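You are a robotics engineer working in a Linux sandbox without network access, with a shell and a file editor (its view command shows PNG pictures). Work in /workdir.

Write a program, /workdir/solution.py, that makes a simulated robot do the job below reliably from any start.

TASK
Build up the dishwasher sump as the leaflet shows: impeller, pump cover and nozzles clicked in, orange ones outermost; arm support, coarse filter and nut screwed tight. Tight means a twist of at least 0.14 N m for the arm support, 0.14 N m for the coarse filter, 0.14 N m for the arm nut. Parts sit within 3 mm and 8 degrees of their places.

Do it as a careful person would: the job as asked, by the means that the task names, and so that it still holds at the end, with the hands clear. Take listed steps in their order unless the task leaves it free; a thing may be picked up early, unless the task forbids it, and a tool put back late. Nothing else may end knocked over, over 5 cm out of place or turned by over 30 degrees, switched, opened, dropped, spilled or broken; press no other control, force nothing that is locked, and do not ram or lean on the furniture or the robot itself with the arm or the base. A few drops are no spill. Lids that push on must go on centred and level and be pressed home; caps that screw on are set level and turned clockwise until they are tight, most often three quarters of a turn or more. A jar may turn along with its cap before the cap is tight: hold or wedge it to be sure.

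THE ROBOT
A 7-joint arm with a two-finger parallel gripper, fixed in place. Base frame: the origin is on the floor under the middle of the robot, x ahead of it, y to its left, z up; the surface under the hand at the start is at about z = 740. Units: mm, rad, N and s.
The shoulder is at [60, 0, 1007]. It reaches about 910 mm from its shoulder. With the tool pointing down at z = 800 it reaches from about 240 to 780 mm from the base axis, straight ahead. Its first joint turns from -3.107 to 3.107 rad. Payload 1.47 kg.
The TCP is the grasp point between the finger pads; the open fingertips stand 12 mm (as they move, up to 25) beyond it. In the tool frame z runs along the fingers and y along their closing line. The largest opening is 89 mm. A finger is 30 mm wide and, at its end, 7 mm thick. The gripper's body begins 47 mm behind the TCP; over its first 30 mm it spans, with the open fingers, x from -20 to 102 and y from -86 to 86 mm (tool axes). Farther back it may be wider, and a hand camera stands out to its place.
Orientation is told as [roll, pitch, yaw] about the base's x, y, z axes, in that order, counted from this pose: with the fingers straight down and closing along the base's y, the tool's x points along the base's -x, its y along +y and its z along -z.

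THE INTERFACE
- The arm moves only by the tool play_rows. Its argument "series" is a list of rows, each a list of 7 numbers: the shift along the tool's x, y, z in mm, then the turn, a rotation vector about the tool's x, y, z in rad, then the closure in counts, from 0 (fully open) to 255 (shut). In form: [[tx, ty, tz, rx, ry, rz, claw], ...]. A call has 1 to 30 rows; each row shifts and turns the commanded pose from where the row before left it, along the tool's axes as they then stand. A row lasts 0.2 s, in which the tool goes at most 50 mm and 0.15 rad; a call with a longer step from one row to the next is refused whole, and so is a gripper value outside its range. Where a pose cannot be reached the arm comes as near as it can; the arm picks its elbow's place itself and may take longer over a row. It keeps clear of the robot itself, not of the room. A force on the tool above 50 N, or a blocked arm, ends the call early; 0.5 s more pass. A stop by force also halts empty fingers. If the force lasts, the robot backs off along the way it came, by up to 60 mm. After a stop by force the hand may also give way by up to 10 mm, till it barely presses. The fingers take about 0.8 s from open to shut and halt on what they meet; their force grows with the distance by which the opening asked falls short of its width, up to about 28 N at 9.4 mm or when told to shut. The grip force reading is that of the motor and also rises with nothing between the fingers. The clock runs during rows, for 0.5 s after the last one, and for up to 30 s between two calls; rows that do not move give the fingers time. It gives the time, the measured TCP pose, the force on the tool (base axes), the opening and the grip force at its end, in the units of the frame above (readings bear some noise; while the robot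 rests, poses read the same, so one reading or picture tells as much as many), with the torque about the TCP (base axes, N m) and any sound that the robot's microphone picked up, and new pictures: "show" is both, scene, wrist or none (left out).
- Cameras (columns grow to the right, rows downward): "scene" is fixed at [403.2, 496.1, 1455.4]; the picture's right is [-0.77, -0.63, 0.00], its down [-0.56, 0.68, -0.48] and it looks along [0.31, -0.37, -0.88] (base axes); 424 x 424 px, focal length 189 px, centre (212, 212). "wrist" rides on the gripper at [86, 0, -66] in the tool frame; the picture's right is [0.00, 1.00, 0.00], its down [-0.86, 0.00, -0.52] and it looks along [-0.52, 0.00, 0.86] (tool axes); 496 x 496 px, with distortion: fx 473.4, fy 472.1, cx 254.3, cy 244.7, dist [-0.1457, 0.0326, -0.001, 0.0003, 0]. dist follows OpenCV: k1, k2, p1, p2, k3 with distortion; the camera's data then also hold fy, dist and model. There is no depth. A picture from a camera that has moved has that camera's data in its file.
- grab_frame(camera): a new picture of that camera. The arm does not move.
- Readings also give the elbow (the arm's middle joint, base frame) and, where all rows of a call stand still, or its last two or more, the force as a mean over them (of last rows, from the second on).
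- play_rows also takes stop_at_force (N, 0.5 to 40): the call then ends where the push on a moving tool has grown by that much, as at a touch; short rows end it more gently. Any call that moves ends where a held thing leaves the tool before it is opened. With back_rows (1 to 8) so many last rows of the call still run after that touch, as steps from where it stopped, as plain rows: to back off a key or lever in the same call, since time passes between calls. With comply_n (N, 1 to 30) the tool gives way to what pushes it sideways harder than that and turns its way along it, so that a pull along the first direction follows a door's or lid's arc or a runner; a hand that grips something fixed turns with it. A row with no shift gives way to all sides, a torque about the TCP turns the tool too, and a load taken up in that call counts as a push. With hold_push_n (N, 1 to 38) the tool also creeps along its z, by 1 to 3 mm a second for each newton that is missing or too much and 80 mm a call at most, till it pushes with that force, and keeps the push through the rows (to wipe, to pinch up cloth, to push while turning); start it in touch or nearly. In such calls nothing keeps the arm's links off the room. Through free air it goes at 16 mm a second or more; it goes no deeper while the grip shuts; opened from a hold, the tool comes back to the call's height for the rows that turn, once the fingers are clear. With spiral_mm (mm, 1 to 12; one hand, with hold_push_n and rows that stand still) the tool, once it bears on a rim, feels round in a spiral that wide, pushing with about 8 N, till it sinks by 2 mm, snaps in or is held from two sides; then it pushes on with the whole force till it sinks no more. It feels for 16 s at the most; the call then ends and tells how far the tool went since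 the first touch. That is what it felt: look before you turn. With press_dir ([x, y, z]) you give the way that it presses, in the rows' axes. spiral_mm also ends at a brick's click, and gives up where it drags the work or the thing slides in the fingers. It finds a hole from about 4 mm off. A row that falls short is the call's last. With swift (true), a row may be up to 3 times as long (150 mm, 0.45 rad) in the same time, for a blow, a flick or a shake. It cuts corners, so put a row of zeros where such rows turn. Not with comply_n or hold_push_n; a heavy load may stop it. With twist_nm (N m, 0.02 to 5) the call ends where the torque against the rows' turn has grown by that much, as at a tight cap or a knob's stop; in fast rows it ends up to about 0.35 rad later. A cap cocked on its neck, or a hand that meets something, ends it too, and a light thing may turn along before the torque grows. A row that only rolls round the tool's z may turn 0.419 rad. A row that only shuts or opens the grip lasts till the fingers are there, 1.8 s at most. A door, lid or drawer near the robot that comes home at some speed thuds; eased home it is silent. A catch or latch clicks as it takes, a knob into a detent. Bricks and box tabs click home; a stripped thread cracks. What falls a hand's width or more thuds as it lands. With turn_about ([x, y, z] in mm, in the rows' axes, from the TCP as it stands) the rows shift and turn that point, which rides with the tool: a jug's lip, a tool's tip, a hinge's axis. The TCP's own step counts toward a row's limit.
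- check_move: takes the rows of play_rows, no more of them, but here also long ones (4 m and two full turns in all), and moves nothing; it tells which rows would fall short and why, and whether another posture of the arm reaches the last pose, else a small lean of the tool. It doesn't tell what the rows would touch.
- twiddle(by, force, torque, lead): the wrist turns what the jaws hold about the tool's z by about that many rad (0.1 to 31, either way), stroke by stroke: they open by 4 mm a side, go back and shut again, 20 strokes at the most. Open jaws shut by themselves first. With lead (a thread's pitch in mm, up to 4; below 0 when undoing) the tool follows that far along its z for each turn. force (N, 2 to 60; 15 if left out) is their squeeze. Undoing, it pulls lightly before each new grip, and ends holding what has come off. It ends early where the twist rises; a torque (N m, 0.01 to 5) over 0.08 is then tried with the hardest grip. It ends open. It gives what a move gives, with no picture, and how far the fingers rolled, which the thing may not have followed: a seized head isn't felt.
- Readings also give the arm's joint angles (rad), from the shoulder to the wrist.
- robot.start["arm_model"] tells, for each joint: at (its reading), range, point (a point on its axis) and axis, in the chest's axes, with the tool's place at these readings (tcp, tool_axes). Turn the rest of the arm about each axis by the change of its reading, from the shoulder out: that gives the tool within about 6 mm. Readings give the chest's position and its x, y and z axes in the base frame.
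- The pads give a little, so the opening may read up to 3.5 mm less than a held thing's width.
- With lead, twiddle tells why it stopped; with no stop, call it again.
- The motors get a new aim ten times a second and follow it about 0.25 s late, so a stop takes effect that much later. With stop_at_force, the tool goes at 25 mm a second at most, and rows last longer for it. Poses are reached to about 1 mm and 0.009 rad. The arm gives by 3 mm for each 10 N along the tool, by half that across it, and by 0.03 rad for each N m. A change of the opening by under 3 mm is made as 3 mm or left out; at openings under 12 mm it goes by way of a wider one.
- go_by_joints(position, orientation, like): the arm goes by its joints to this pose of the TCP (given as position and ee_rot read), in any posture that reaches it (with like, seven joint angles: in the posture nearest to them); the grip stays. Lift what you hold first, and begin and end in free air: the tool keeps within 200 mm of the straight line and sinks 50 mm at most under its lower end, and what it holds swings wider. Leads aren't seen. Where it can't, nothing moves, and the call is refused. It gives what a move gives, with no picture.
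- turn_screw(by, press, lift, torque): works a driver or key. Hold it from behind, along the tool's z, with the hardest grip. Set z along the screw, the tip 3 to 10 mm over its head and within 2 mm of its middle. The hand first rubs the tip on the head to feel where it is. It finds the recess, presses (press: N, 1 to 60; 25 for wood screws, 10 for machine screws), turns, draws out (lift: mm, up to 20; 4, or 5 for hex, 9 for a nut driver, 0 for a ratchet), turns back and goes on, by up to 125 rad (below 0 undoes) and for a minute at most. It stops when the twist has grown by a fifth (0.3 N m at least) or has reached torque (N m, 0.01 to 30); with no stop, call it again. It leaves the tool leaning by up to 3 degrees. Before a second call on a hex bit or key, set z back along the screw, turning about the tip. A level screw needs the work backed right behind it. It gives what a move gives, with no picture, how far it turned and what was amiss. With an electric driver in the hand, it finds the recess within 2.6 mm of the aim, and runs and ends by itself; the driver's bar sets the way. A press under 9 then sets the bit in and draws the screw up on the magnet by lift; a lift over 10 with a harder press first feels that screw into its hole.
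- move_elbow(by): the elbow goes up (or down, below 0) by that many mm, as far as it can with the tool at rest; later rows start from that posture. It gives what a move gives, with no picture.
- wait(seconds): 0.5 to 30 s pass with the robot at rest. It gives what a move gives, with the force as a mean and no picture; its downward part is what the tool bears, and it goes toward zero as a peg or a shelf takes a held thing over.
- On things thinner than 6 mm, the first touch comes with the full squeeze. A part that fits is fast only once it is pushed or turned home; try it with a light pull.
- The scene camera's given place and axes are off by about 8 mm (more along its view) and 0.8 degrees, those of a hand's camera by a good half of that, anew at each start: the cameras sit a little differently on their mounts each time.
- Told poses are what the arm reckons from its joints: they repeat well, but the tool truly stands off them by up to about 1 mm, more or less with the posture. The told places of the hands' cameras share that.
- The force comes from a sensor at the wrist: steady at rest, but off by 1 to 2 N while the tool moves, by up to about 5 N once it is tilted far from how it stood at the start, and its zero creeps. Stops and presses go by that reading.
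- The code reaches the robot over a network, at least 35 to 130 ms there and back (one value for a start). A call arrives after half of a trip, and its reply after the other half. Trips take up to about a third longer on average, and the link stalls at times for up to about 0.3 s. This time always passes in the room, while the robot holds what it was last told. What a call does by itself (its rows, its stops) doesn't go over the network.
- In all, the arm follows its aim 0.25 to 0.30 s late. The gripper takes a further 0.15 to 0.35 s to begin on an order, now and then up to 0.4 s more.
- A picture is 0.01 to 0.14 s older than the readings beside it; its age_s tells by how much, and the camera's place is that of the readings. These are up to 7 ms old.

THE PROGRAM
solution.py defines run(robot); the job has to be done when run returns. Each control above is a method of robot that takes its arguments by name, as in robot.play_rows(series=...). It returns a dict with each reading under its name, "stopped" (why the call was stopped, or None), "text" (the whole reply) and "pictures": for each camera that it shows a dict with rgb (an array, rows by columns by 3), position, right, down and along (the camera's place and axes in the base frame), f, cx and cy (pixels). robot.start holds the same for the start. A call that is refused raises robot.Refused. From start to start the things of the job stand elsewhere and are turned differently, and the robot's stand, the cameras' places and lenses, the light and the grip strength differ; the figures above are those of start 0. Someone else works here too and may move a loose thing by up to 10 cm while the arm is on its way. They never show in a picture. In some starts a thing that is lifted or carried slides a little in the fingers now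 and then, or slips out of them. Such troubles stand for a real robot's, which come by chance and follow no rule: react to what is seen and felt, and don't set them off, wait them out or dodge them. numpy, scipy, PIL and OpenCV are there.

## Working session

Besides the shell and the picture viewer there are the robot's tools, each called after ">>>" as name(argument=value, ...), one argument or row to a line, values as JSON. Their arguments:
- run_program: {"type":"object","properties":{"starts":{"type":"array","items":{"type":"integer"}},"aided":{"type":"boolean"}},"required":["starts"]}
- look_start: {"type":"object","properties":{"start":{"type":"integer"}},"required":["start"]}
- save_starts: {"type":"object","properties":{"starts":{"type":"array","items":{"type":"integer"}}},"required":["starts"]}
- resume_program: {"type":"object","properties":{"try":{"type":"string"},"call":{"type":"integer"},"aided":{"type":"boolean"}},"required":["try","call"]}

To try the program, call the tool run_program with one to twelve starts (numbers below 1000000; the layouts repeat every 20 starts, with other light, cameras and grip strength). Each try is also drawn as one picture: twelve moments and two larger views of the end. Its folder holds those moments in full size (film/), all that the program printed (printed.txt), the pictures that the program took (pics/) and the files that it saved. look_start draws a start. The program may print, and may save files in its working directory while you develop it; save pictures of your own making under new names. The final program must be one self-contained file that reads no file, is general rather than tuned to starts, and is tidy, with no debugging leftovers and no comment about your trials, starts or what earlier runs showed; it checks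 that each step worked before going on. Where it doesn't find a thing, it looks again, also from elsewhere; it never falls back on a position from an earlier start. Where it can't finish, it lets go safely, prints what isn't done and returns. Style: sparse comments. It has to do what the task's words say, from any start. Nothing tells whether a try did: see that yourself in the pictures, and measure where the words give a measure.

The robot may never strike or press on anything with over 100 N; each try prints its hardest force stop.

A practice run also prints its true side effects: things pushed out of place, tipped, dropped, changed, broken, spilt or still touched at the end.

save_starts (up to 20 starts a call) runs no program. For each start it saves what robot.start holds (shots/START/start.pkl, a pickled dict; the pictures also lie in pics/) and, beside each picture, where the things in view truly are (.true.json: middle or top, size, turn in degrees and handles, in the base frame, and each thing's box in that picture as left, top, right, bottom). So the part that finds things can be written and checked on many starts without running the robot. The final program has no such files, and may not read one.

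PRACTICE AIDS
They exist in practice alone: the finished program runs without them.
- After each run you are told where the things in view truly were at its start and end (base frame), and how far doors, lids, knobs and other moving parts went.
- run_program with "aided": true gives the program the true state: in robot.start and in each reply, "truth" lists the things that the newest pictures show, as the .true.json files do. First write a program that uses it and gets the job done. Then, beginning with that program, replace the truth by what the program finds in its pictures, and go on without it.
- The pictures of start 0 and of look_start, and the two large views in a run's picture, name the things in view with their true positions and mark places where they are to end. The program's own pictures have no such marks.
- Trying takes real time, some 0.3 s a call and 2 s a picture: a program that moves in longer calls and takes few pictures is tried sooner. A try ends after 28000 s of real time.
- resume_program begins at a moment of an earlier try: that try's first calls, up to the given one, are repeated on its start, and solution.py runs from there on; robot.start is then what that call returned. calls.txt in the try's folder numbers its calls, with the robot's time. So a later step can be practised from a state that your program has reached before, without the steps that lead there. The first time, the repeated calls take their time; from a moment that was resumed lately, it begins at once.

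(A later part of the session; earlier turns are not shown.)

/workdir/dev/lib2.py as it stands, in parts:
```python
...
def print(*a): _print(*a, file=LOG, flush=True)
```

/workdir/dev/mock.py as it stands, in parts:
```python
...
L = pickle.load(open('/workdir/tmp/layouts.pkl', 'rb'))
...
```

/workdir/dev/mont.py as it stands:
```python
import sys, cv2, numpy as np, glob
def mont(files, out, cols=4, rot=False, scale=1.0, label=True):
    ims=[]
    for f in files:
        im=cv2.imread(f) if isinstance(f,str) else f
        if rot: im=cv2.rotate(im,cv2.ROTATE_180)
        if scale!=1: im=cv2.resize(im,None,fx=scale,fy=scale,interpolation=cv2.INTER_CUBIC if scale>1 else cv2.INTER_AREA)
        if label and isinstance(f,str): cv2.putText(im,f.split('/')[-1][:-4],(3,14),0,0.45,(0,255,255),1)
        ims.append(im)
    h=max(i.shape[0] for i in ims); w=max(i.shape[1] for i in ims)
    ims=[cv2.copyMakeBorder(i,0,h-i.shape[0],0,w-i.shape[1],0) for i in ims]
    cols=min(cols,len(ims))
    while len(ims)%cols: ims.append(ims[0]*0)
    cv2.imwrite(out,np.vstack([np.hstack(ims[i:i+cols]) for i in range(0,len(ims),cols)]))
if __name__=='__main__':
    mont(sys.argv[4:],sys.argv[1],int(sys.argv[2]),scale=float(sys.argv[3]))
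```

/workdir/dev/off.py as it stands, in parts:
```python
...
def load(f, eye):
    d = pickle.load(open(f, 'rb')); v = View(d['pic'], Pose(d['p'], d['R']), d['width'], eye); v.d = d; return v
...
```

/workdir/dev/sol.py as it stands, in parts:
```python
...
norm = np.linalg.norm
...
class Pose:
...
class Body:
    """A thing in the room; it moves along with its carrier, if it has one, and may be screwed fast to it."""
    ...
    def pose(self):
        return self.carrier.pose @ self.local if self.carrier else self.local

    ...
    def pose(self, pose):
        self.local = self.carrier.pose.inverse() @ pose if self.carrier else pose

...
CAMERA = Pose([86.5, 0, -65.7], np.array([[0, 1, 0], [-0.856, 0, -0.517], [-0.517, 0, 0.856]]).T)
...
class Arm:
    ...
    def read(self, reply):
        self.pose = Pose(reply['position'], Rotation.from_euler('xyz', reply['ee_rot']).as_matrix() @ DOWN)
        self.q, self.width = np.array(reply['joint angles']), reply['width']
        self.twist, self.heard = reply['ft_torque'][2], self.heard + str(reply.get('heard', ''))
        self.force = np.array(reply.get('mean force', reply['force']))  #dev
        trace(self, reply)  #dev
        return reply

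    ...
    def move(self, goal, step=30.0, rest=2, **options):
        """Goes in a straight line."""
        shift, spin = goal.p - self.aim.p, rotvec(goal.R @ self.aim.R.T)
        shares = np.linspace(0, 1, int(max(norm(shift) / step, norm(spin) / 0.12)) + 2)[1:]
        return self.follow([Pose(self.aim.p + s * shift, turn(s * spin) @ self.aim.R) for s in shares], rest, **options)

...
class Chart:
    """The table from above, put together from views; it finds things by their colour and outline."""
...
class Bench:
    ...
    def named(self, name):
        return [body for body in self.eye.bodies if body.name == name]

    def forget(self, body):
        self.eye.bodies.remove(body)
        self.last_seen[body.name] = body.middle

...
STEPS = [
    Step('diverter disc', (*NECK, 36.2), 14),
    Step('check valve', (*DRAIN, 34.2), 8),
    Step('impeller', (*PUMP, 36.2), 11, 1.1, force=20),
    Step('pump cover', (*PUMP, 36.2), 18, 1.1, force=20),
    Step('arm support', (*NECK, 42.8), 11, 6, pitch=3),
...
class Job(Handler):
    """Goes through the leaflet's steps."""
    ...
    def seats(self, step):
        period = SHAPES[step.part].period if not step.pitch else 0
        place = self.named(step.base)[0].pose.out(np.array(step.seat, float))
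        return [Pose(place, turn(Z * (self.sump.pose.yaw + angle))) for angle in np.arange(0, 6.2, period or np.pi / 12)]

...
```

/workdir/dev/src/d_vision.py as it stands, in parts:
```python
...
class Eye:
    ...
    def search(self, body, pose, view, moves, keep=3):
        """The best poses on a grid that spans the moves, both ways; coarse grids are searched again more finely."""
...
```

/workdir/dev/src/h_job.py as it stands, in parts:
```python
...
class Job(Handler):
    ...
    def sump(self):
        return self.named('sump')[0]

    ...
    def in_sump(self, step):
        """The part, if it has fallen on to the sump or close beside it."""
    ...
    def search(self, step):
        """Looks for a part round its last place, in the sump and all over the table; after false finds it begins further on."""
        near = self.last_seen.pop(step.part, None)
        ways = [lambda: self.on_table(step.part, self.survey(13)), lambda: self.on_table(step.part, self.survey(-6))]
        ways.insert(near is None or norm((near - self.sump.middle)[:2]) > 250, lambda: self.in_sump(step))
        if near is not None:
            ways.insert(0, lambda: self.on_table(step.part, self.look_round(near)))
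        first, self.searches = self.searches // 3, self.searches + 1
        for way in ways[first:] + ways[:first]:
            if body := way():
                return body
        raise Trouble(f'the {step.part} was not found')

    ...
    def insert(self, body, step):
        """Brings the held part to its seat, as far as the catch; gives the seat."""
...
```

```bash
cd /workdir/dev && cat src/f_plan.py hooks.py x_drop.py build.py
```

```text
MARGINS = np.array([0, 0.5, 1, 1, 2, 4, 5])
ROOMY = 25.0
FLATTEST, WIDEST = 1.29, 1.8
SLIGHT_LEANS = tuple(np.radians(np.outer([10, 20, 30], [1, -1]).ravel()))
STEEP_LEANS = tuple(np.radians(np.outer([40, 50, 60, 70, 77, 85, 97, 110, 130, 150], [1, -1]).ravel()))


def hand_gap(points, width, most=ROOMY):
    """How far points, in tool axes, keep from the hand."""
    x, y, z = points[:, 0], np.abs(points[:, 1]), points[:, 2]
    for (low, high), margin in zip(hand_boxes(width), MARGINS):
        a, b = low - margin - most, high + margin + most
        near = (x > a[0]) & (x < b[0]) & (y > a[1]) & (y < b[1]) & (z > a[2]) & (z < b[2])
        if near.any():
            close = np.c_[x[near], y[near], z[near]]
            most = min(most, norm(close - np.clip(close, low, high), axis=1).min() - margin)
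    return most


def hand_height(tool, width, boxes=None):
    """The height of the lowest corner of the hand, or of its first boxes."""
    up = tool.R[2] * [1, -np.sign(tool.R[2, 1]), 1]
    return tool.p[2] + ((hand_boxes(width) * up).min(1).sum(1) - 2 * MARGINS)[:boxes].min()


class Space:
    """The room that some things and the table leave for the robot and its load."""

    def __init__(self, bodies, chain, level):
        self.points = np.vstack([body.skin() for body in bodies] + [chain.base])
        self.columns, self.tree = self.points.T.copy(), cKDTree(self.points)
        self.chain, self.level = chain, level

    def round_hand(self, tool, width):
        return hand_gap((tool.R.T @ self.columns).T - tool.p @ tool.R, width)

    def round_points(self, points, radii=0.0):
        distances = self.tree.query(points, distance_upper_bound=np.max(radii) + ROOMY)[0]
        return min(ROOMY, (distances - radii).min())

    def round_links(self, q):
        tool, _, joints = self.chain.forward(q)
        centres = np.vstack([[tool.back(d).p for d in (190, 230, 270)], np.linspace(joints[5], joints[3], 6)])
        radii = np.r_[np.full(3, 55), np.full(6, 80)]
        return min(self.round_points(centres, radii), (centres[:, 2] - radii).min() - self.level)

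    def round_tool(self, tool, width, load):
        room = min(self.round_hand(tool, width), hand_height(tool, width) - self.level)
        if load is None:
            return room
        points = tool.out(load)
        return min(room, self.round_points(points), points[:, 2].min() - self.level)

    def passable(self, poses, width, load):
        """Whether the hand and its load can go through the poses; near the ends they need less room."""
        ends = [(end, min(self.round_tool(end, width, load), 12)) for end in (poses[0], poses[-1])]
        for pose in poses[1:-1]:
            need = min(room - 1.5 + 0.2 * norm((pose.p - end.p)[:2]) + 15 * norm(rotvec(pose.R @ end.R.T))
                       for end, room in ends)
            if self.round_tool(pose, width, load) < min(need, 20):
                return False
        return True

    def reachable(self, poses, q):
        """Whether the arm can follow the poses from this posture."""
        for pose in poses:
            q = self.chain.solve(pose, q)
            if q is None or self.round_links(q) < -5:
                return False
        return True


class Hold(NamedTuple):
    """Where a part can be pinched: its width, between which heights and, unless it is round, across which bearing."""
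    width: float
    low: float
    high: float
    across: float = None

    def opened(self, by):
        return min(self.width + by, OPEN)


HOLDS = {
    'diverter disc': [Hold(18, 5.5, 15)],
    'check valve': [Hold(12, 11, 22)],
    'impeller': [Hold(14, 9.5, 17)],
    'pump cover': [Hold(46.8, 8.5, 23)],
    'arm support': [Hold(30, 22, 62), Hold(20, 64, 100), Hold(84, 1, 17)],
    'filter screen': [Hold(10, 4.5, 17, 0), Hold(52, 4.5, 17, np.pi / 2)],
    'fine filter': [Hold(80, 77.5, 86)],
    'coarse filter': [Hold(11, 87.5, 101, np.pi / 2), Hold(48, 5, 80)],
    'bearing ring': [Hold(36, 2, 10)],
    'spray arm': [Hold(48, 2, 16, np.pi / 2), Hold(39, 16.8, 20)],
    'blue nozzle': [Hold(17, 9.5, 16)],
    'orange nozzle': [Hold(17, 9.5, 16)],
    'thrust washer': [Hold(32, 1.8, 7.4)],
    'arm nut': [Hold(31.5, 2.5, 13)],
}


class Grasp(NamedTuple):
    cost: float
    hold: Hold
    lean: float
    opening: float
    tool: Pose


def above(tool, hold, floor):
    return all(hand_height(tool, hold.opened(by)) > floor + 1.5 for by in (0, 14))


@functools.cache
def pad_places(name, hold, lean):
    """Tool poses on the part, with the camera toward its x, at which the pads bear well; the best come first."""
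    R, tip, shape = hand(0, lean), fingertip(hold.width), SHAPES[name]
    skin = shape.skin @ turn(Z * (0 if hold.across is None else hold.across + np.pi / 2))
    line = np.linspace(Z * hold.low, Z * hold.high, 40)
    heights = np.arange(hold.low - 12 * bool(lean), hold.high + 12, max(1, (hold.high - hold.low) / 10))
    places = []
    for height, aside in itertools.product(heights, np.arange(-12, 13, 2) if lean else [0]):
        tool = Pose([aside, 0, height], R).back(tip)
        x, _, z = tool.into(line).T
        touching = (np.abs(x) < 13) & (z < tip - 1.5 * bool(lean) + 0.1) & (z > tip - 28)
        length = touching.mean() * (hold.high - hold.low)
        high_enough = not (shape.small and FLATTEST < abs(lean) < WIDEST) or hand_height(tool, hold.width, 1) > hold.low - 1.5
        if length > min(4.5, 0.45 * (hold.high - hold.low)) and high_enough:
            cost = 8 / min(length, 22) + abs(x[touching].mean()) / 40 + abs(height - shape.height / 2) / 200
            places.append((cost, tool))
    return [(cost, tool) for cost, tool in sorted(places, key=lambda place: place[0])
            if all(hand_gap(tool.into(skin), hold.opened(by), 2) > 0.7 for by in (2, 14))]


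def tipped(shape, grasp, pose):
    """How to let go of a part at a resting pose: the hand cannot lie flat, so a small part is left to settle."""
    if not shape.small:
        return pose
    if pose.axis[2] < 0.98:
        return pose + Z * max(0, pose.out(shape.skin)[:, 2].min() + 2.5 - hand_height(pose @ grasp.tool, grasp.hold.width, 1))
    foot = max(r for r, z in shape.main.outline if z == 0)
    angle = np.clip(abs(grasp.lean) - FLATTEST, 0, 0.6 * np.arctan(foot / shape.skin[:, 2].mean()))
    return pose @ Pose(Z * foot * np.sin(angle), turn(-np.sign(grasp.lean) * angle * grasp.tool.R[:, 1]))


class Planner:
    """Chooses grasps on a body, and places for it on the table."""

    def __init__(self, body, space, chart, shunned):
        self.body, self.space, self.chart, self.chain, self.shunned = body, space, chart, space.chain, shunned

    def access(self, tool, width):
        """The cost of coming to this pose along the tool's axis, and the posture there; None if it is barred."""
        room = self.space.round_hand(tool, width)
        q = self.chain.solve(tool) if room > 1 else None
        if q is None or self.space.round_links(q) < 0 or any(self.chain.solve(near, q) is None
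                                                             for near in (tool.back(80), tool + Z * 45)):
            return None
        room = min(room, *(self.space.round_hand(tool.back(d), width) for d in (22, 45)))
        wrist_reach = norm((tool.back(Chain.WRIST + 60).p - self.chain.base)[:2])
        strain = (ramp(abs(q[6]), 2.2, 2.9) + ramp(q[3], 0.9, 0.45) + ramp(q[3], 2.85, 3.05) + ramp(abs(q[4]), 1.5, 3)
                  + ramp(q[5], -1.2, -1.55) + 0.04 * abs(q[6]) + 2 * ramp(wrist_reach, 330, 170))
        failures = sum(norm(tool.p - bad.p) < 25 and norm(rotvec(tool.R.T @ bad.R)) < 0.4 for bad in self.shunned)
        if room > 1 and failures < 2:
            return 5 / min(room, 15) + between(tool.axis, -Z) ** 2 + strain + 2 * failures, q
        return None

    def blindness(self, tool, pose):
        """How far other things are in the way when the camera looks at the body from over the grasp."""
        sight = np.linspace(pose.out(self.body.shape.middle), tool.back(55).out(CAMERA.p), 24)[2:]
        return ramp(self.space.round_points(sight), 12, 4)

    def grasps(self, leans, pose=None, holds=None):
        """The grasps that can be reached, cheapest first."""
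        pose, name, found = pose or self.body.pose, self.body.name, []
        floor = pose.out(self.body.shape.skin)[:, 2].min()
        for hold, lean in itertools.product(holds or HOLDS[name], leans):
            keyed = hold.across is not None
            for heading in hold.across + np.array([-0.5, 0.5]) * np.pi if keyed else np.radians(range(0, 360, 15)):
                frame = Pose(R=turn(Z * heading))
                if (pose.R @ frame.R @ hand(0, lean))[2, 2] > -0.35:
                    continue
                cost, tool = next(((cost, frame @ tool) for cost, tool in pad_places(name, hold, lean)
                                   if above(pose @ frame @ tool, hold, floor)), (0, None))
                if not tool or hand_gap(tool.into(self.body.shape.skin), hold.opened(7), 2) < 0.5:
                    continue
                narrow = self.space.round_hand(pose @ tool, hold.opened(14)) < 5
                opening = hold.opened(7 if narrow else 14)
                access = self.access(pose @ tool, opening)
                if access:
                    cost += access[0] + 0.5 * (narrow + HOLDS[name].index(hold)) + 3 * self.blindness(pose @ tool, pose)
                    found.append(Grasp(cost, hold, lean, opening, tool))
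        return sorted(found, key=lambda grasp: grasp.cost)

    def places(self, grasp, poses, bias=0.0):
        """(cost, pose) for those poses that the body can be brought to in this grasp; bias favours a low last joint."""
        options = []
        for pose in poses:
            tool = tipped(self.body.shape, grasp, pose) @ grasp.tool
            access = above(tool, grasp.hold, self.space.level) and self.access(tool, grasp.hold.opened(8))
            if access:
                options.append((access[0] + bias * access[1][6], pose))
        return sorted(options, key=lambda option: option[0])

    def spots(self):
        """Bare places within easy reach, roomy and near ones first."""
        low, high = self.chart.table.min(0), self.chart.table.max(0)
        grid = np.mgrid[low[0]:high[0]:20, low[1]:high[1]:20].reshape(2, -1).T
        reach = norm(grid - self.chain.base[:2], axis=1)
        room = np.minimum(cKDTree(self.space.points[:, :2]).query(grid)[0], [self.chart.inset(spot) - 15 for spot in grid])
        cost = (norm(grid - self.body.middle[:2], axis=1) / 400 + np.abs(reach - 490) / 200
                - np.minimum(room, self.body.shape.radius + 55) / 25)
        chosen = []
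        for i in np.argsort(cost):
            if 290 < reach[i] < 660 and room[i] > 30 and all(norm(grid[i] - spot) > 45 for spot in chosen):
                chosen.append(grid[i])
        return chosen[:14]

    def rests(self, spot, tilt):
        """Resting poses at the spot in which the body keeps clear of the rest."""
        shape = self.body.shape
        poses = [shape.resting(spot, yaw, tilt, self.space.level) for yaw in np.radians(range(0, 360, 20))]
        return [pose for pose in poses if self.space.round_points(pose.out(shape.skin[::3])) > 15
                and min(self.chart.inset(point) for point in pose.out(shape.skin[::len(shape.skin) // 30])) > 12]

    def rest_places(self, grasp, poses):
        """The places among resting poses; a lying body is rolled so that the fingers close level."""
        roll = Pose(R=turn(Z * (np.pi * (grasp.lean < 0) - np.pi / 2 - bearing(grasp.tool.R[:, 1]))))
        return self.places(grasp, [pose if pose.axis[2] > 0.98 else pose @ roll for pose in poses])

    def transfer(self, grasps, tilt, leans, holds=None):
        """A grasp, and a pose on the table to bring the body to, from which it can be taken with one of the leans."""
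        rests = [self.rests(spot, tilt) for spot in self.spots()]
        kinds = {(grasp.hold, grasp.lean): grasp for grasp in grasps[::-1]
                 if abs(abs(grasp.lean) - tilt) < (1.2 if tilt else WIDEST)}
        plans = []
        for grasp in sorted(kinds.values(), key=lambda grasp: grasp.cost):
            for rank, poses in enumerate(rests):
                places = self.rest_places(grasp, poses)[:None if tilt else 1]
                found = [(grasp.cost + cost + then.cost + 0.1 * rank, grasp, pose) for cost, pose in places
                         for then in self.grasps(leans, pose, holds)[:1]]
                plans += found
                if found:
                    break
            if len(plans) > 3:
                break
        return min(plans, key=lambda plan: plan[0], default=(None,))[1:]

    def direct(self, seats, leans, holds):
        """A grasp in which the body can go straight to one of its seats."""
        grasps = self.grasps(leans, holds=holds)[:12 if self.body.shape.period or len(leans) > 1 else 1]
        plans = [(grasp.cost + cost, grasp) for grasp in grasps for cost, _ in self.places(grasp, seats)]
        return min(plans, key=lambda plan: plan[0], default=(0, None))[1]

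    def route(self, seats):
        """The next grasp, and the pose on the table where the body first has to go, if any; empty if there is no way."""
        shape, name = self.body.shape, self.body.name
        holds = HOLDS[name][:2 if name == 'filter screen' else 1]
        if self.body.pose.axis[2] > 0.98:
            grasp = self.direct(seats, (0, *SLIGHT_LEANS) if shape.radius > 100 else (0,), holds)
            if grasp:
                return grasp, None
        grasps = self.grasps((0, *SLIGHT_LEANS, *STEEP_LEANS))
        plan = self.transfer(grasps, 0, (0,), holds)
        if not plan and len(shape.tilts) > 1:
            plan = self.transfer(grasps, shape.tilts[1], STEEP_LEANS[10:14:2] if shape.small else STEEP_LEANS[4:10:2])
        return plan
import pickle, os, time as _time
_LOG = None
_CALLS = [0]
_T = [0.0]
np.set_printoptions(suppress=True, precision=2, linewidth=200)
def log(*a):
    global _LOG
    if _LOG is None: _LOG = open('log.txt', 'w')
    print('[%d %.0f]' % (_CALLS[0], _T[0]), *a, file=_LOG, flush=True)
_LAST = [None]
def note_call(control, arguments):
    _LAST[0] = (control, {k: (len(v) if k == 'series' else v) for k, v in arguments.items() if k not in ('like', 'orientation', 'position', 'press_dir', 'turn_about') and v != 'none'})
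    if control == 'go_by_joints': _LAST[0] = (control, np.array(arguments['like']))
def trace(arm, reply):
    _T[0] = reply['t']
    if reply.get('pictures'): TRUTH['now'] = reply.get('truth')
    if _LAST[0] is None: return
    _CALLS[0] += 1
    known = ('stopped', 'text', 't', 'position', 'ee_rot', 'force', 'mean force', 'ft_torque', 'width', 'grasp_force', 'joint angles', 'elbow', "joints allow a turn about the tool's z of", 'pictures', 'chest position', 'chest axes', 'truth')
    extra = {k: v for k, v in reply.items() if k not in known}
    log('   .', _LAST[0][0][:5], _LAST[0][1], 'p', reply['position'], 'F', arm.force.round(1), 'T', reply['ft_torque'], 'w', reply['width'], 'STOP %s' % reply['stopped'][8:(45 if 'as was asked' in reply['stopped'] else 160)] if reply['stopped'] else '', {k: v for k, v in extra.items() if not k.startswith('stopped')} or '', 'dq %s' % (arm.q - _LAST[0][1]) if _LAST[0][0] == 'go_by_joints' and np.abs(arm.q - _LAST[0][1]).max() > 0.1 else '')
def save_view(name, reply, arm):
    pickle.dump(dict(pic=reply['pictures']['wrist'], p=arm.pose.p, R=arm.pose.R, q=arm.q, width=arm.width, truth=reply.get('truth')), open(name + '.pkl', 'wb'))
def overlay(eye, body, pose, view, zoom=2, crop=True):
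    im = cv2.resize((255 * (view.rgb[..., ::-1] / 255.) ** .7).astype(np.uint8), None, fx=zoom, fy=zoom, interpolation=cv2.INTER_CUBIC)
    edges = eye.outline(body, pose, view)
    if len(edges) < 3: return im
    _, px, n = eye.image(edges, pose, view); off, st = view.nearest_edges(px, n, 1.0)
    for u, d, s in zip(px, off, st): cv2.circle(im, tuple(np.round((u + .5) * zoom - .5).astype(int)), 1, (0, 255, 0) if abs(d) < .8 and s > .17 else (0, 0, 255), -1)
    if crop:
        lo, hi = (np.maximum(px.min(0) - 15, 0) * zoom).astype(int), ((px.max(0) + 15) * zoom).astype(int)
        im = im[lo[1]:hi[1], lo[0]:hi[0]]
    return im
SEEN = []
def seen(body, merit, ok): SEEN.append((body, merit, ok))
_N = [0]
TRUTH = {}
_NAMES = {'dishwasher sump': 'sump', 'pump impeller': 'impeller'}
def true_of(body, pose):
    m = pose.out(body.shape.middle)
    c = [t for t in TRUTH.get('now') or [] if _NAMES.get(t['name'], t['name']) == body.name]
    if not c: return ''
    t = min(c, key=lambda t: norm(np.array(t['centre']) - m))
    return 'ERR %s tilt %.1f/%.1f yaw %.1f/%.1f' % (m - t['centre'], np.degrees(between(pose.axis, Z)), t['tilt'], np.degrees(pose.yaw), t['yaw'])
def report(what, job, body, pose, share, view):
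    _N[0] += 1
    d = (pose.out(body.shape.middle) - body.middle)
    log(what, '#%d' % _N[0], body.name, 'share %.2f' % share, 'moved', d, 'tool', d @ view.tool.R, 'rot', np.degrees(rotvec(pose.R @ body.pose.R.T) @ view.tool.R), true_of(body, pose))
    cv2.imwrite('o%03d_%s_%s.jpg' % (_N[0], what, body.name.replace(' ', '')), overlay(job.eye, body, pose, view, 1, False), [cv2.IMWRITE_JPEG_QUALITY, 88])
    pickle.dump(dict(pic=view.picture, p=view.tool.p, R=view.tool.R, width=view.width, state=state_of(job), body=job.eye.bodies.index(body) if body in job.eye.bodies else None, truth=TRUTH.get('now')), open('o%03d.pkl' % _N[0], 'wb'))
def probe(job, what):
    if not PROBE: return
    view = job.look(); body = job.held; x, y, z = job.arm.pose.R.T
    report(what, job, body, *job.eye.fit(body, [view], [slide(X, 2), slide(Y, 2)]), view)
PROBE = True
def state_of(job):
    B = job.eye.bodies
    return dict(bodies=[(b.name, b.local.p, b.local.R, 'arm' if b.carrier is job.arm else B.index(b.carrier) if b.carrier else None) for b in B], mount=(job.eye.mount.p, job.eye.mount.R), level=job.level, wood=job.wood, table=job.chart.table,
                done=getattr(job, 'done', 0), aim=(job.arm.aim.p, job.arm.aim.R), claw=job.arm.claw, start=job.start, calls=_CALLS[0], n=_N[0])
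def checkpoint(job):
    log('=== STEP', job.done, STEPS[job.done].part if job.done < len(STEPS) else 'end', 'after call', _CALLS[0], 'cpu %.0f' % _time.process_time())
    pickle.dump(state_of(job), open('state%02d.pkl' % job.done, 'wb'))
    if job.done >= STOP_AT: raise KeyError('stop')
STOP_AT = 99
RESUME = None
def restore(job, s):
    job.eye.bodies = B = [Body(n, Pose(p, R)) for n, p, R, _ in s['bodies']]
    for b, (_, _, _, c) in zip(B, s['bodies']): b.carrier = job.arm if c == 'arm' else None if c is None else B[c]; b.fast = c not in ('arm', None) and b.name in ('arm support', 'coarse filter', 'arm nut')
    job.eye.mount, job.eye.calibrated, job.level, job.wood = Pose(*s['mount']), True, s['level'], s['wood']
    job.chart = Chart.__new__(Chart); job.chart.table = s['table']
_KEEP = ('arm_model', 'chest position', 'chest axes')
def _state():
    import base64
    return pickle.loads(base64.b64decode(RESUME))
def patched(robot):
    if RESUME is None: return robot
    class R2:
        start = {**robot.start, **_state()['start']}
        def __getattr__(self, k): return getattr(robot, k)
    return R2()
def resume(job):
    job.start = {k: job.arm.robot.start[k] for k in _KEEP}
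    if RESUME is None: return
    s = _state(); restore(job, s); job.explore = lambda: None
    job.done, job.arm.aim, job.arm.claw = s['done'], Pose(*s['aim']), s['claw']; _CALLS[0] = s['calls']; _N[0] = s['n']
def scanned(scan, fits, views, poses): scan.fits = getattr(scan, 'fits', []) + fits; scan.sets = getattr(scan, 'sets', []) + [(views, poses[0].out(scan.body.shape.middle))]
def _pack(v): return dict(pic=v.picture, p=v.tool.p, R=v.tool.R, width=v.width, truth=getattr(v, 'truth', None))
def scan_done(job, scan, fits, views):
    _N[0] += 1; b = scan.body; allv = views + [v for vs, _ in scan.sets for v in vs]
    TRUTH['now'] = [t for v in allv for t in getattr(v, 'truth', None) or [] if not any(norm(k.middle - t['centre']) < 5 for k in job.named(b.name))]
    log('SCAN #%d' % _N[0], b.name, [round(float(f[1]), 2) for f in fits], 'at', job.sump.pose.into(b.middle), true_of(b, b.pose))
    pickle.dump(dict(views=[_pack(v) for v in views], sets=[([_pack(v) for v in vs], m) for vs, m in scan.sets], state=state_of(job), name=b.name), open('s%03d.pkl' % _N[0], 'wb'))
    ims = [cv2.resize(overlay(job.eye, b, f[0], v, 3), (240, 240)) for f, (vs, _) in zip(fits, scan.sets) for v in (vs * 4)[:4]]
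    cv2.imwrite('s%03d.jpg' % _N[0], np.vstack([np.hstack(ims[i:i + 4]) for i in range(0, len(ims), 4)]))
FITS = []
def measured(fits): FITS[:] = fits
PLANS = ['dddddddd', '----ssssdsdddddddd']
KIND = None
def _drop_rows(arm, poses, k, width):
    steps = [a.inverse() @ b for a, b in zip([arm.aim, *poses], poses)]
    claw = int(np.clip(round((OPEN - width) / 0.35), 0, 255))
    rows = [[*map(float, np.r_[s.p, rotvec(s.R)]), claw if i >= k else arm.claw] for i, s in enumerate(steps)]
    for first in range(0, len(rows), 30): arm.call('play_rows', series=rows[first:first + 30], show='none')
    arm.claw = claw; arm.aim = arm.pose; arm.play([], 4)
_insert = Job.insert
def insert(job, body, step):
    if not job.to_drop: return _insert(job, body, step)
    job.to_drop = False; arm, rng = job.arm, job.rng
    mode = rng.choice(['travel', 'hover'], p=[0.5, 0.5]); width = job.grasp.hold.width + 9
    if mode == 'travel':
        def follow(poses, rest=2, **o):
            del arm.follow
            k = max(0, len(poses) - int(rng.integers(3, 6))); _drop_rows(arm, poses[:k + 4], k, width); raise Trouble('dropped')
        arm.follow = follow
        try: job.bring(body, step)
        except Trouble: arm.__dict__.pop('follow', None)
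    else:
        seat = job.bring(body, step); goal = seat @ body.local.inverse() + Z * (step.travel + 6)
        _drop_rows(arm, [Pose(arm.aim.p + s * (goal.p - arm.aim.p), arm.aim.R) for s in (0.5, 1)], 0, width)
    log('DROP', body.name, mode, job.sump.pose.into(body.pose.p))
    arm.move(arm.pose + Z * 30); arm.grip(0)
    raise Trouble('dropped')
Job.insert = insert
def work(self):
    seed = int(abs(self.arm.pose.p).sum() * 10); self.rng = np.random.default_rng(seed)
    self.explore()
    for i, what in enumerate(PLANS[seed % 2 if KIND is None else KIND]):
        self.done, self.searches, self.to_drop = i, 0, what == 'd'; checkpoint(self)
        if what != '-':
            try: self.persist(self.carry_out, STEPS[i]); log('RESULT', STEPS[i].part, what, 'ok')
            except Trouble as t:
                log('RESULT', STEPS[i].part, what, 'FAILED', t); self.last_seen.clear()
                if i in (4, 8, 9): raise
    self.arm.move(self.arm.pose + Z * 60)
def persist(self, action, *arguments):
    for tries_left in reversed(range(4)):
        try:
            self.set_aside(); return action(*arguments)
        except Trouble as trouble:
            log('TROUBLE', trouble)
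            if not tries_left or 'not found' in str(trouble) or 'no way' in str(trouble): raise
Job.work, Job.persist = work, persist
import sys, glob, re, base64, os
def source(final=False, extra=None, state=None, sets=()):
    parts = [open(f).read().rstrip('\n') for f in sorted(glob.glob('/workdir/dev/src/*.py'))]
    if not final: parts.insert(1, open('/workdir/dev/hooks.py').read())
    if extra: parts.append(open(extra).read())
    if state: parts.append('RESUME = %r' % base64.b64encode(open(state, 'rb').read()))
    parts += list(sets)
    s = '\n\n\n'.join(parts) + '\n'
    if final: s = ''.join(l for l in s.splitlines(True) if not l.rstrip().endswith('#dev'))
    return s
if __name__ == '__main__':
    a = sys.argv[1:]; final = '--final' in a
    extra = next((x for x in a if x.endswith('.py')), None); state = next((x for x in a if x.endswith('.pkl')), None)
    open('/workdir/solution.py', 'w').write(source(final, extra, state, [x for x in a if '=' in x]))
    compile(open('/workdir/solution.py').read(), 'solution.py', 'exec')
    if state:
        import pickle; print('resume at call', pickle.load(open(state, 'rb'))['calls'])
```

```bash
cd /workdir/dev && python3 - <<'E'
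p='src/h_job.py'; s=open(p).read()
s=s.replace("ways.insert(near is None or norm((near - self.sump.middle)[:2]) > 250, lambda: self.in_sump(step))","ways.insert(int(near is None or norm((near - self.sump.middle)[:2]) > 250), lambda: self.in_sump(step))")
open(p,'w').write(s)
E
cat mock.py | head -60; cat off.py; python3 -m pyflakes --version
```

```text
from off import *
import traceback
L = pickle.load(open('/workdir/tmp/layouts.pkl', 'rb'))
class Fake:
    class Refused(Exception): pass
    def __init__(s, k):
        s.start = pickle.load(open(f'/workdir/shots/{k}/start.pkl', 'rb')); s.chain = Chain(s.start); s.q = np.array(s.start['joint angles']); s.pose = s.chain.forward(s.q)[0]; s.t = 0; s.w = OPEN; s.n = 0; s.notes = []
    def reply(s): s.n += 1; return dict(t=s.t, position=s.pose.p.round(2).tolist(), ee_rot=Rotation.from_matrix(s.pose.R @ DOWN).as_euler('xyz'), width=s.w, force=[0, 0, 0], ft_torque=[0, 0, 0], stopped=None, text='', **{'joint angles': s.q})
    def play_rows(s, series, **o):
        assert len(series) <= 30
        for r in series:
            assert norm(r[:3]) <= 50 and (norm(r[3:6]) <= 0.15 or (not any(r[:5]) and abs(r[5]) < .419)), r
            s.pose = s.pose @ Pose(r[:3], turn(r[3:6])); q = s.chain.solve(s.pose, s.q); s.t += 0.2
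            if q is None: s.notes.append('noik@%s' % STEPS[min(s.job.done, len(STEPS) - 1)].part)
            else: s.q = q
            s.w = OPEN - .35 * r[6] if r[6] < 255 else s.next_width
        s.t += .6; return s.reply()
    def go_by_joints(s, position, orientation, like):
        s.q = np.array(like); s.pose = s.chain.forward(s.q)[0]; s.t += 3; s.notes.append('jump@%s' % STEPS[s.job.done].part); return s.reply()
sol.seated = lambda *a: None; NOTES = []; sol.log = lambda *a: NOTES.append(a) if a[0] in ('TROUBLE', 'route') else None; sol.PROBE = False; sol.checkpoint = lambda j: None; sol.report = lambda *a: None
class MJob(Job):
    def look(s, r=None): return None
    def measure(s, b, v): return True
    def measure_load(s, v): return 1
    def fit_sump(s, *a): return True
    def fit_spray_arm(s, *a): return True
    def screw(s, *a): pass
    def press(s, *a): pass
    def explore(s): pass
    def mount(s, b, step): b.fast = bool(step.pitch); b.ride(s.named(step.base)[0])
    def slide_in(s, body, seat): s.arm.move(seat @ body.local.inverse())
    def lower(s, body, goal, step): s.arm.move(goal @ body.local.inverse())
    def close_on(s, b, g): s.arm.robot.next_width = g.hold.width; s.picks += 1; return super().close_on(b, g)
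if __name__ == '__main__':
  for k in map(int, sys.argv[1:]):
    r = Fake(k); job = r.job = MJob(r); job.picks = 0; t0 = time.time()
    job.eye.bodies = [Body(n, Pose(p, R)) for n, p, R in L[k]['bodies']]; job.chart = Chart.__new__(Chart); job.chart.table = L[k]['table']; job.eye.calibrated = True
    job.eye.fit = lambda body, *a, **k: (body.pose, 1.0)
    if k == 19: b = min(job.named('blue nozzle'), key=lambda b: norm(b.middle - job.named('coarse filter')[0].middle)); b.pose = b.shape.resting(np.array([415., 314]))
    if k in (7, 9): b = min(job.named('blue nozzle'), key=lambda b: norm(b.middle[:2] - {7: (533, 450), 9: (235, 395)}[k])); b.pose = b.shape.resting(b.middle, np.radians({7: 95, 9: 0}[k]), np.pi / 2)
    if os.environ.get('LIE'):
        for nm in ('check valve', 'orange nozzle'): b = job.named(nm)[0]; b.pose = b.shape.resting(b.middle, k * 2.4, b.shape.tilts[1])
    if os.environ.get('ODD'):
        for b, t in zip([*job.named('blue nozzle')[:3], *job.named('arm nut')], (57, 130, 180, 180 if k % 2 else 90)): b.pose = b.shape.resting(b.middle, k * 2.4 + t, np.radians(t))
    B = job.eye.bodies; job.eye.bodies = []; job.arm.move(job.arm.pose + Z * (1120 - job.arm.pose.p[2])); NOTES.clear(); n = len(job.survey()); job.eye.bodies = B
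    try: job.work(); res = 'ok'
    except Trouble as t: res = 'FAIL %s: %s %s' % (STEPS[job.done].part, t, [f.name for f in traceback.extract_tb(t.__traceback__)][2:])
    print(k, res, 'views', n, 'picks', job.picks, 'calls', r.n, 'sim %.0f' % r.t, 'cpu %.0f' % (time.time() - t0), sorted(set(r.notes)), [str(a[1]) for a in NOTES if a[0] == 'TROUBLE'], [(a[1][:8], round(a[4])) for a in NOTES if a[0] == 'route' and (a[4] and ('nozzle' in a[1] or abs(a[4]) > 35) or a[3].width == 39)], flush=True)
import sys, glob, json, time; sys.path.insert(0, '/workdir/dev')
import build, os; open('/workdir/dev/sol%d.tmp' % os.getpid(), 'w').write(build.source()); os.replace('/workdir/dev/sol%d.tmp' % os.getpid(), '/workdir/dev/sol.py')
from sol import *
import sol
from mont import mont
def load(f, eye):
    d = pickle.load(open(f, 'rb')); v = View(d['pic'], Pose(d['p'], d['R']), d['width'], eye); v.d = d; return v
def fitsize(im, s):
    f = s / max(im.shape[:2]); return cv2.resize(im, None, fx=f, fy=f, interpolation=cv2.INTER_AREA if f < 1 else cv2.INTER_CUBIC)
NAMES = {'dishwasher sump': 'sump', 'pump impeller': 'impeller'}
MOUNTS = pickle.load(open('/workdir/tmp/mounts.pkl', 'rb'))
def scene(d):
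    eye = Eye(); eye.mount = Pose(*MOUNTS[d]); eye.calibrated = True
    T = json.load(open(d + '/truth.json'))
    for t in T: t['name'] = NAMES.get(t['name'], t['name'])
    return eye, T, [load(f, eye) for f in sorted(glob.glob(d + '/v*.pkl'))]
DIRS = sorted(glob.glob('/workdir/runs/01[01]_start*'))
class _Rob:
    class Refused(Exception): pass
def job_from(f, q=None):
    """A job (without a robot) and the view, from a report's pickle."""
    d = pickle.load(open(f, 'rb')); s = d['state']; r = _Rob()
    r.start = {**s['start'], 't': 0, 'position': d['p'], 'ee_rot': Rotation.from_matrix(d['R'] @ DOWN).as_euler('xyz'), 'joint angles': np.zeros(7), 'width': d['width'], 'force': [0, 0, 0], 'ft_torque': [0, 0, 0]}
    job = Job(r); job.start = s['start']; restore(job, s); job.done = s['done']; job.arm.q = job.chain.solve(job.arm.pose)
    job.held = next((b for b in job.eye.bodies if b.carrier is job.arm), None)
    v = View(d['pic'], job.arm.pose, d['width'], job.eye); TRUTH['now'] = d['truth']
    return job, v, None if d['body'] is None else job.eye.bodies[d['body']]
def pic_views(run, eye, first=1, count=12, width=88.8):
    out = []
    for f in sorted(glob.glob(run + '/pics/*_wrist.json'))[first:first + count]:
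        j = json.load(open(f)); pic = dict(j); pic['rgb'] = cv2.imread(f[:-4] + 'png')[..., ::-1].copy()
        cam = Pose(j['position'], Rotation.from_matrix(np.array([j['right'], j['down'], j['along']]).T).as_matrix())
        out.append(View(pic, cam @ CAMERA.inverse(), width, eye))
    return out
python3.13: No module named pyflakes
```

```bash
cd /workdir/dev && cat > t47.py <<'E'
from off import *
import mock
from mock import Fake, L
import importlib
sol.log = lambda *a: print(*a) if a[0] != '   .' else None
pic = pickle.load(open(sorted(glob.glob('/workdir/runs/022_start69/o0*.pkl'))[3], 'rb'))
class F2(Fake):
    def play_rows(s, series, **o):
        r = super().play_rows(series, **o)
        if o.get('show') == 'wrist':
            c = s.pose @ CAMERA; r['pictures'] = {'wrist': {**pic['pic'], 'position': c.p, 'right': c.R[:, 0], 'down': c.R[:, 1], 'along': c.R[:, 2]}}
        return r
os.chdir('/workdir/tmp')
k = 9
r = F2(k); job = r.job = Job(r); job.start = {}
job.eye.bodies = [Body(n, Pose(p, R)) for n, p, R in L[k]['bodies']]; job.chart = Chart.__new__(Chart); job.chart.table = L[k]['table']; job.eye.calibrated = True; job.wood = pic['state']['wood']
job.arm.move(job.arm.pose + Z * (1120 - job.arm.pose.p[2]))
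job.fit_sump = lambda v: True
for i in (0, 1):
    b = job.named(STEPS[i].part)[0]; b.pose = job.seats(STEPS[i])[0]; job.forget(b)
    t = time.time()
    try: print(job.search(STEPS[i]))
    except Trouble as e: print('T', e)
    print(time.time() - t, r.n)
E
OMP_NUM_THREADS=1 OPENBLAS_NUM_THREADS=1 python3 t47.py 2>&1 | tail -50
```

```text
way 2 1138.6225524210306 [ 1.96 -0.63  0.01  2.22  0.01  1.2  -0.01]
landed [ 0.39 -0.52 -0.27]
way 2 1138.6225524210306 [ 1.32 -0.63 -0.01  2.22 -0.01  1.2   0.  ]
landed [ 0.47 -0.42 -0.18]
way 2 1138.6225524210306 [ 0.65 -0.63 -0.01  2.22 -0.    1.19  0.  ]
landed [ 0.59 -0.37 -0.25]
way 2 1138.6225524210306 [-0.01 -0.62 -0.01  2.22 -0.    1.19  0.  ]
landed [ 0.72 -0.42 -0.44]
way 2 1129.0549910480681 [-0.67 -0.62 -0.01  2.22 -0.    1.19  0.  ]
landed [ 0.84 -0.32 -0.4 ]
way 2 1129.0549910480681 [-0.75  0.19 -0.    1.56  0.    0.85 -0.  ]
landed [ 0.7  -0.23 -0.14]
way 2 1129.0549910480681 [-0.3   0.19  0.    1.56  0.    0.85 -0.  ]
landed [ 0.54 -0.22  0.04]
way 2 1129.0549910480681 [ 0.15  0.19  0.    1.56  0.    0.85 -0.  ]
landed [ 0.39 -0.28  0.1 ]
way 2 1129.0549910480681 [ 0.61  0.19  0.    1.56  0.    0.85 -0.  ]
landed [ 0.28 -0.4   0.03]
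way 2 1129.0549910480681 [ 1.06  0.19  0.    1.56 -0.    0.85 -0.  ]
landed [ 0.24 -0.56 -0.16]
way 2 1129.0549910480681 [ 1.52  0.19  0.    1.56 -0.    0.85 -0.  ]
landed [ 0.26 -0.72 -0.43]
search check valve 12 []
way 2 1138.6225524210306 [ 1.97  0.19  0.    1.56 -0.    0.85  0.  ]
landed [ 0.38 -0.6  -0.37]
way 2 1138.6225524210306 [ 1.65 -0.63 -0.01  2.22 -0.01  1.2   0.  ]
landed [ 0.42 -0.47 -0.21]
way 2 1138.6225524210306 [ 0.99 -0.63 -0.01  2.22 -0.01  1.19  0.  ]
landed [ 0.52 -0.38 -0.19]
way 2 1138.6225524210306 [ 0.32 -0.62 -0.01  2.22 -0.    1.19  0.  ]
landed [ 0.66 -0.39 -0.33]
way 2 1138.6225524210306 [-0.34 -0.62 -0.01  2.22 -0.    1.19  0.  ]
landed [ 0.77 -0.47 -0.57]
way 2 1129.0549910480681 [-1.   -0.62 -0.01  2.22 -0.    1.19  0.01]
landed [ 0.92 -0.4  -0.62]
way 2 1129.0549910480684 [-1.08  0.19 -0.    1.56  0.    0.85 -0.  ]
landed [ 0.81 -0.28 -0.33]
way 2 1129.0549910480681 [-0.63  0.19  0.    1.56  0.    0.85 -0.  ]
landed [ 0.65 -0.22 -0.08]
way 2 1129.0549910480681 [-0.18  0.19  0.    1.56  0.    0.85 -0.  ]
landed [ 0.5  -0.23  0.07]
way 2 1129.0549910480681 [ 0.28  0.19  0.    1.56  0.    0.85 -0.  ]
landed [ 0.36 -0.31  0.1 ]
way 2 1129.0549910480681 [ 0.73  0.19  0.    1.56 -0.    0.85 -0.  ]
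landed [ 0.27 -0.44 -0.01]
way 2 1129.0549910480681 [ 1.18  0.19  0.    1.56 -0.    0.85 -0.  ]
landed [ 0.23 -0.6  -0.23]
search check valve 12 []
T the check valve was not found
8.71442723274231 91
```

```bash
cd /workdir/dev && python3 build.py x_drop.py PROBE=False KIND=0
```

```text
(no output)
```

>>> run_program(
  starts=[120,125,126,131],
  aided=true,
)

```text
start 120: the program ran to its end; ended at 1046 s after 414 calls; force stops 0; side effects: none; picture: runs/027_start120/film.png
truly, at the start (base frame, mm): dishwasher sump middle [550.0, -7.0, 776.0], turned -88.0 degrees; diverter disc middle [748.0, -82.0, 748.0], turned -129.0 degrees; filter screen middle [578.0, 409.0, 748.0], turned 97.0 degrees; fine filter middle [672.0, -260.0, 783.0], turned 63.0 degrees; bearing ring middle [406.0, 478.0, 745.0], turned 11.0 degrees; spray arm middle [385.0, 100.0, 750.0], turned -90.0 degrees; thrust washer middle [329.0, 212.0, 744.0], turned 9.0 degrees; pump impeller middle [497.0, -232.0, 749.0], turned -127.0 degrees; pump cover middle [392.0, -369.0, 752.0], turned -138.0 degrees; arm support middle [507.0, -322.0, 765.0], turned 175.0 degrees; coarse filter middle [386.0, -209.0, 774.0], turned -144.0 degrees; blue nozzle middle [486.0, 167.0, 749.0], turned -113.0 degrees; blue nozzle middle [617.0, 189.0, 749.0], turned 56.0 degrees; blue nozzle middle [326.0, 55.0, 749.0], turned -159.0 degrees; blue nozzle middle [318.0, 293.0, 749.0], turned 143.0 degrees; orange nozzle middle [320.0, 365.0, 749.0], turned 26.0 degrees
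truly, at the end (base frame, mm): dishwasher sump middle [545.0, -10.0, 776.0], turned -91.0 degrees; filter screen middle [545.0, -9.0, 814.0], turned -91.0 degrees; fine filter middle [599.0, -13.0, 858.0], turned 88.0 degrees; spray arm middle [385.0, 100.0, 750.0], turned -90.0 degrees; arm support middle [544.0, -75.0, 839.0], turned 38.0 degrees; coarse filter middle [546.0, 60.0, 803.0], turned 17.0 degrees

start 125: the program ran to its end; ended at 608 s after 253 calls; force stops 0; side effects: none; picture: runs/027_start125/film.png
truly, at the start (base frame, mm): dishwasher sump middle [537.0, 66.0, 776.0], turned -81.0 degrees; check valve middle [613.0, -154.0, 752.0], turned -86.0 degrees; diverter disc middle [429.0, -190.0, 748.0], turned 166.0 degrees; filter screen middle [582.0, 405.0, 748.0], turned -92.0 degrees; fine filter middle [602.0, -334.0, 783.0], turned -74.0 degrees; spray arm middle [377.0, 110.0, 750.0], turned -89.0 degrees; pump impeller middle [516.0, -169.0, 749.0], turned -97.0 degrees; pump cover middle [312.0, -169.0, 752.0], turned 149.0 degrees; arm support middle [699.0, -205.0, 765.0], turned -156.0 degrees; coarse filter middle [442.0, -349.0, 774.0], turned 141.0 degrees; nozzle holder middle [398.0, 365.0, 745.0], turned -90.0 degrees
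truly, at the end (base frame, mm): dishwasher sump middle [458.0, 87.0, 788.0], turned 180.0 degrees; filter screen middle [582.0, 405.0, 748.0], turned -92.0 degrees; fine filter middle [602.0, -334.0, 783.0], turned -74.0 degrees; spray arm middle [355.0, 116.0, 750.0], turned -89.0 degrees; pump cover middle [460.0, 137.0, 800.0], turned 87.0 degrees; arm support middle [400.0, 87.0, 863.0], turned -156.0 degrees; coarse filter middle [442.0, -349.0, 774.0], turned 141.0 degrees; arm nut middle [346.0, 638.0, 748.0], turned -178.0 degrees
Stopped, as the arm support was not found. Not done: arm support, filter screen, fine filter, coarse filter, bearing ring, spray arm, blue nozzle, blue nozzle, orange nozzle, blue nozzle, blue nozzle, orange nozzle, thrust washer, arm nut

start 126: the program ran to its end; ended at 645 s after 264 calls; force stops 0; side effects: none; picture: runs/027_start126/film.png
truly, at the start (base frame, mm): dishwasher sump middle [580.0, 2.0, 776.0], turned -92.0 degrees; diverter disc middle [365.0, -388.0, 748.0], turned -61.0 degrees; filter screen middle [570.0, 310.0, 748.0], turned -90.0 degrees; fine filter middle [666.0, -439.0, 783.0], turned 163.0 degrees; spray arm middle [412.0, -61.0, 750.0], turned -94.0 degrees; pump impeller middle [519.0, -458.0, 749.0], turned 173.0 degrees; pump cover middle [766.0, -307.0, 752.0], turned -144.0 degrees; arm support middle [593.0, -220.0, 765.0], turned -164.0 degrees; coarse filter middle [480.0, -325.0, 791.0], turned -91.0 degrees; blue nozzle middle [381.0, 180.0, 749.0], turned 137.0 degrees; blue nozzle middle [321.0, 193.0, 749.0], turned 47.0 degrees; blue nozzle middle [323.0, 298.0, 749.0], turned 95.0 degrees; orange nozzle middle [348.0, 79.0, 749.0], turned -48.0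 degrees; nozzle holder middle [398.0, 265.0, 745.0], turned -90.0 degrees
truly, at the end (base frame, mm): dishwasher sump middle [580.0, 2.0, 776.0], turned -92.0 degrees; diverter disc middle [578.0, -62.0, 784.0], turned -91.0 degrees; filter screen middle [570.0, 310.0, 748.0], turned -90.0 degrees; fine filter middle [666.0, -439.0, 783.0], turned 163.0 degrees; spray arm middle [412.0, -61.0, 750.0], turned -94.0 degrees; pump cover middle [524.0, -31.0, 796.0], turned -84.0 degrees; arm support middle [644.0, -65.0, 823.0], turned -92.0 degrees; coarse filter middle [480.0, -325.0, 791.0], turned -91.0 degrees
Stopped, as the arm support was not found. Not done: arm support, filter screen, fine filter, coarse filter, bearing ring, spray arm, blue nozzle, blue nozzle, orange nozzle, blue nozzle, blue nozzle, orange nozzle, thrust washer, arm nut

start 131: the program ran to its end; ended at 1308 s after 514 calls; force stops 1, the hardest at 57 N; side effects: ds coarse is still touched; picture: runs/027_start131/film.png
truly, at the start (base frame, mm): dishwasher sump middle [505.0, 96.0, 776.0], turned -91.0 degrees; check valve middle [332.0, -307.0, 752.0], turned -7.0 degrees; diverter disc middle [403.0, -117.0, 748.0], turned -45.0 degrees; filter screen middle [490.0, 418.0, 748.0], turned -95.0 degrees; fine filter middle [648.0, -275.0, 783.0], turned 119.0 degrees; spray arm middle [332.0, 123.0, 750.0], turned -97.0 degrees; pump impeller middle [260.0, -293.0, 749.0], turned 100.0 degrees; pump cover middle [302.0, -181.0, 752.0], turned -115.0 degrees; arm support middle [672.0, -116.0, 765.0], turned 4.0 degrees; coarse filter middle [426.0, -271.0, 774.0], turned -58.0 degrees; blue nozzle middle [238.0, 9.0, 749.0], turned 38.0 degrees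; nozzle holder middle [298.0, 365.0, 745.0], turned -90.0 degrees
truly, at the end (base frame, mm): dishwasher sump middle [500.0, 93.0, 776.0], turned -94.0 degrees; filter screen middle [499.0, 93.0, 814.0], turned -94.0 degrees; fine filter middle [376.0, 313.0, 779.0], turned 60.0 degrees; spray arm middle [332.0, 122.0, 750.0], turned -97.0 degrees; arm support middle [495.0, 28.0, 839.0], turned 61.0 degrees; coarse filter middle [-205.0, 625.0, 1134.0], turned 113.0 degrees
```

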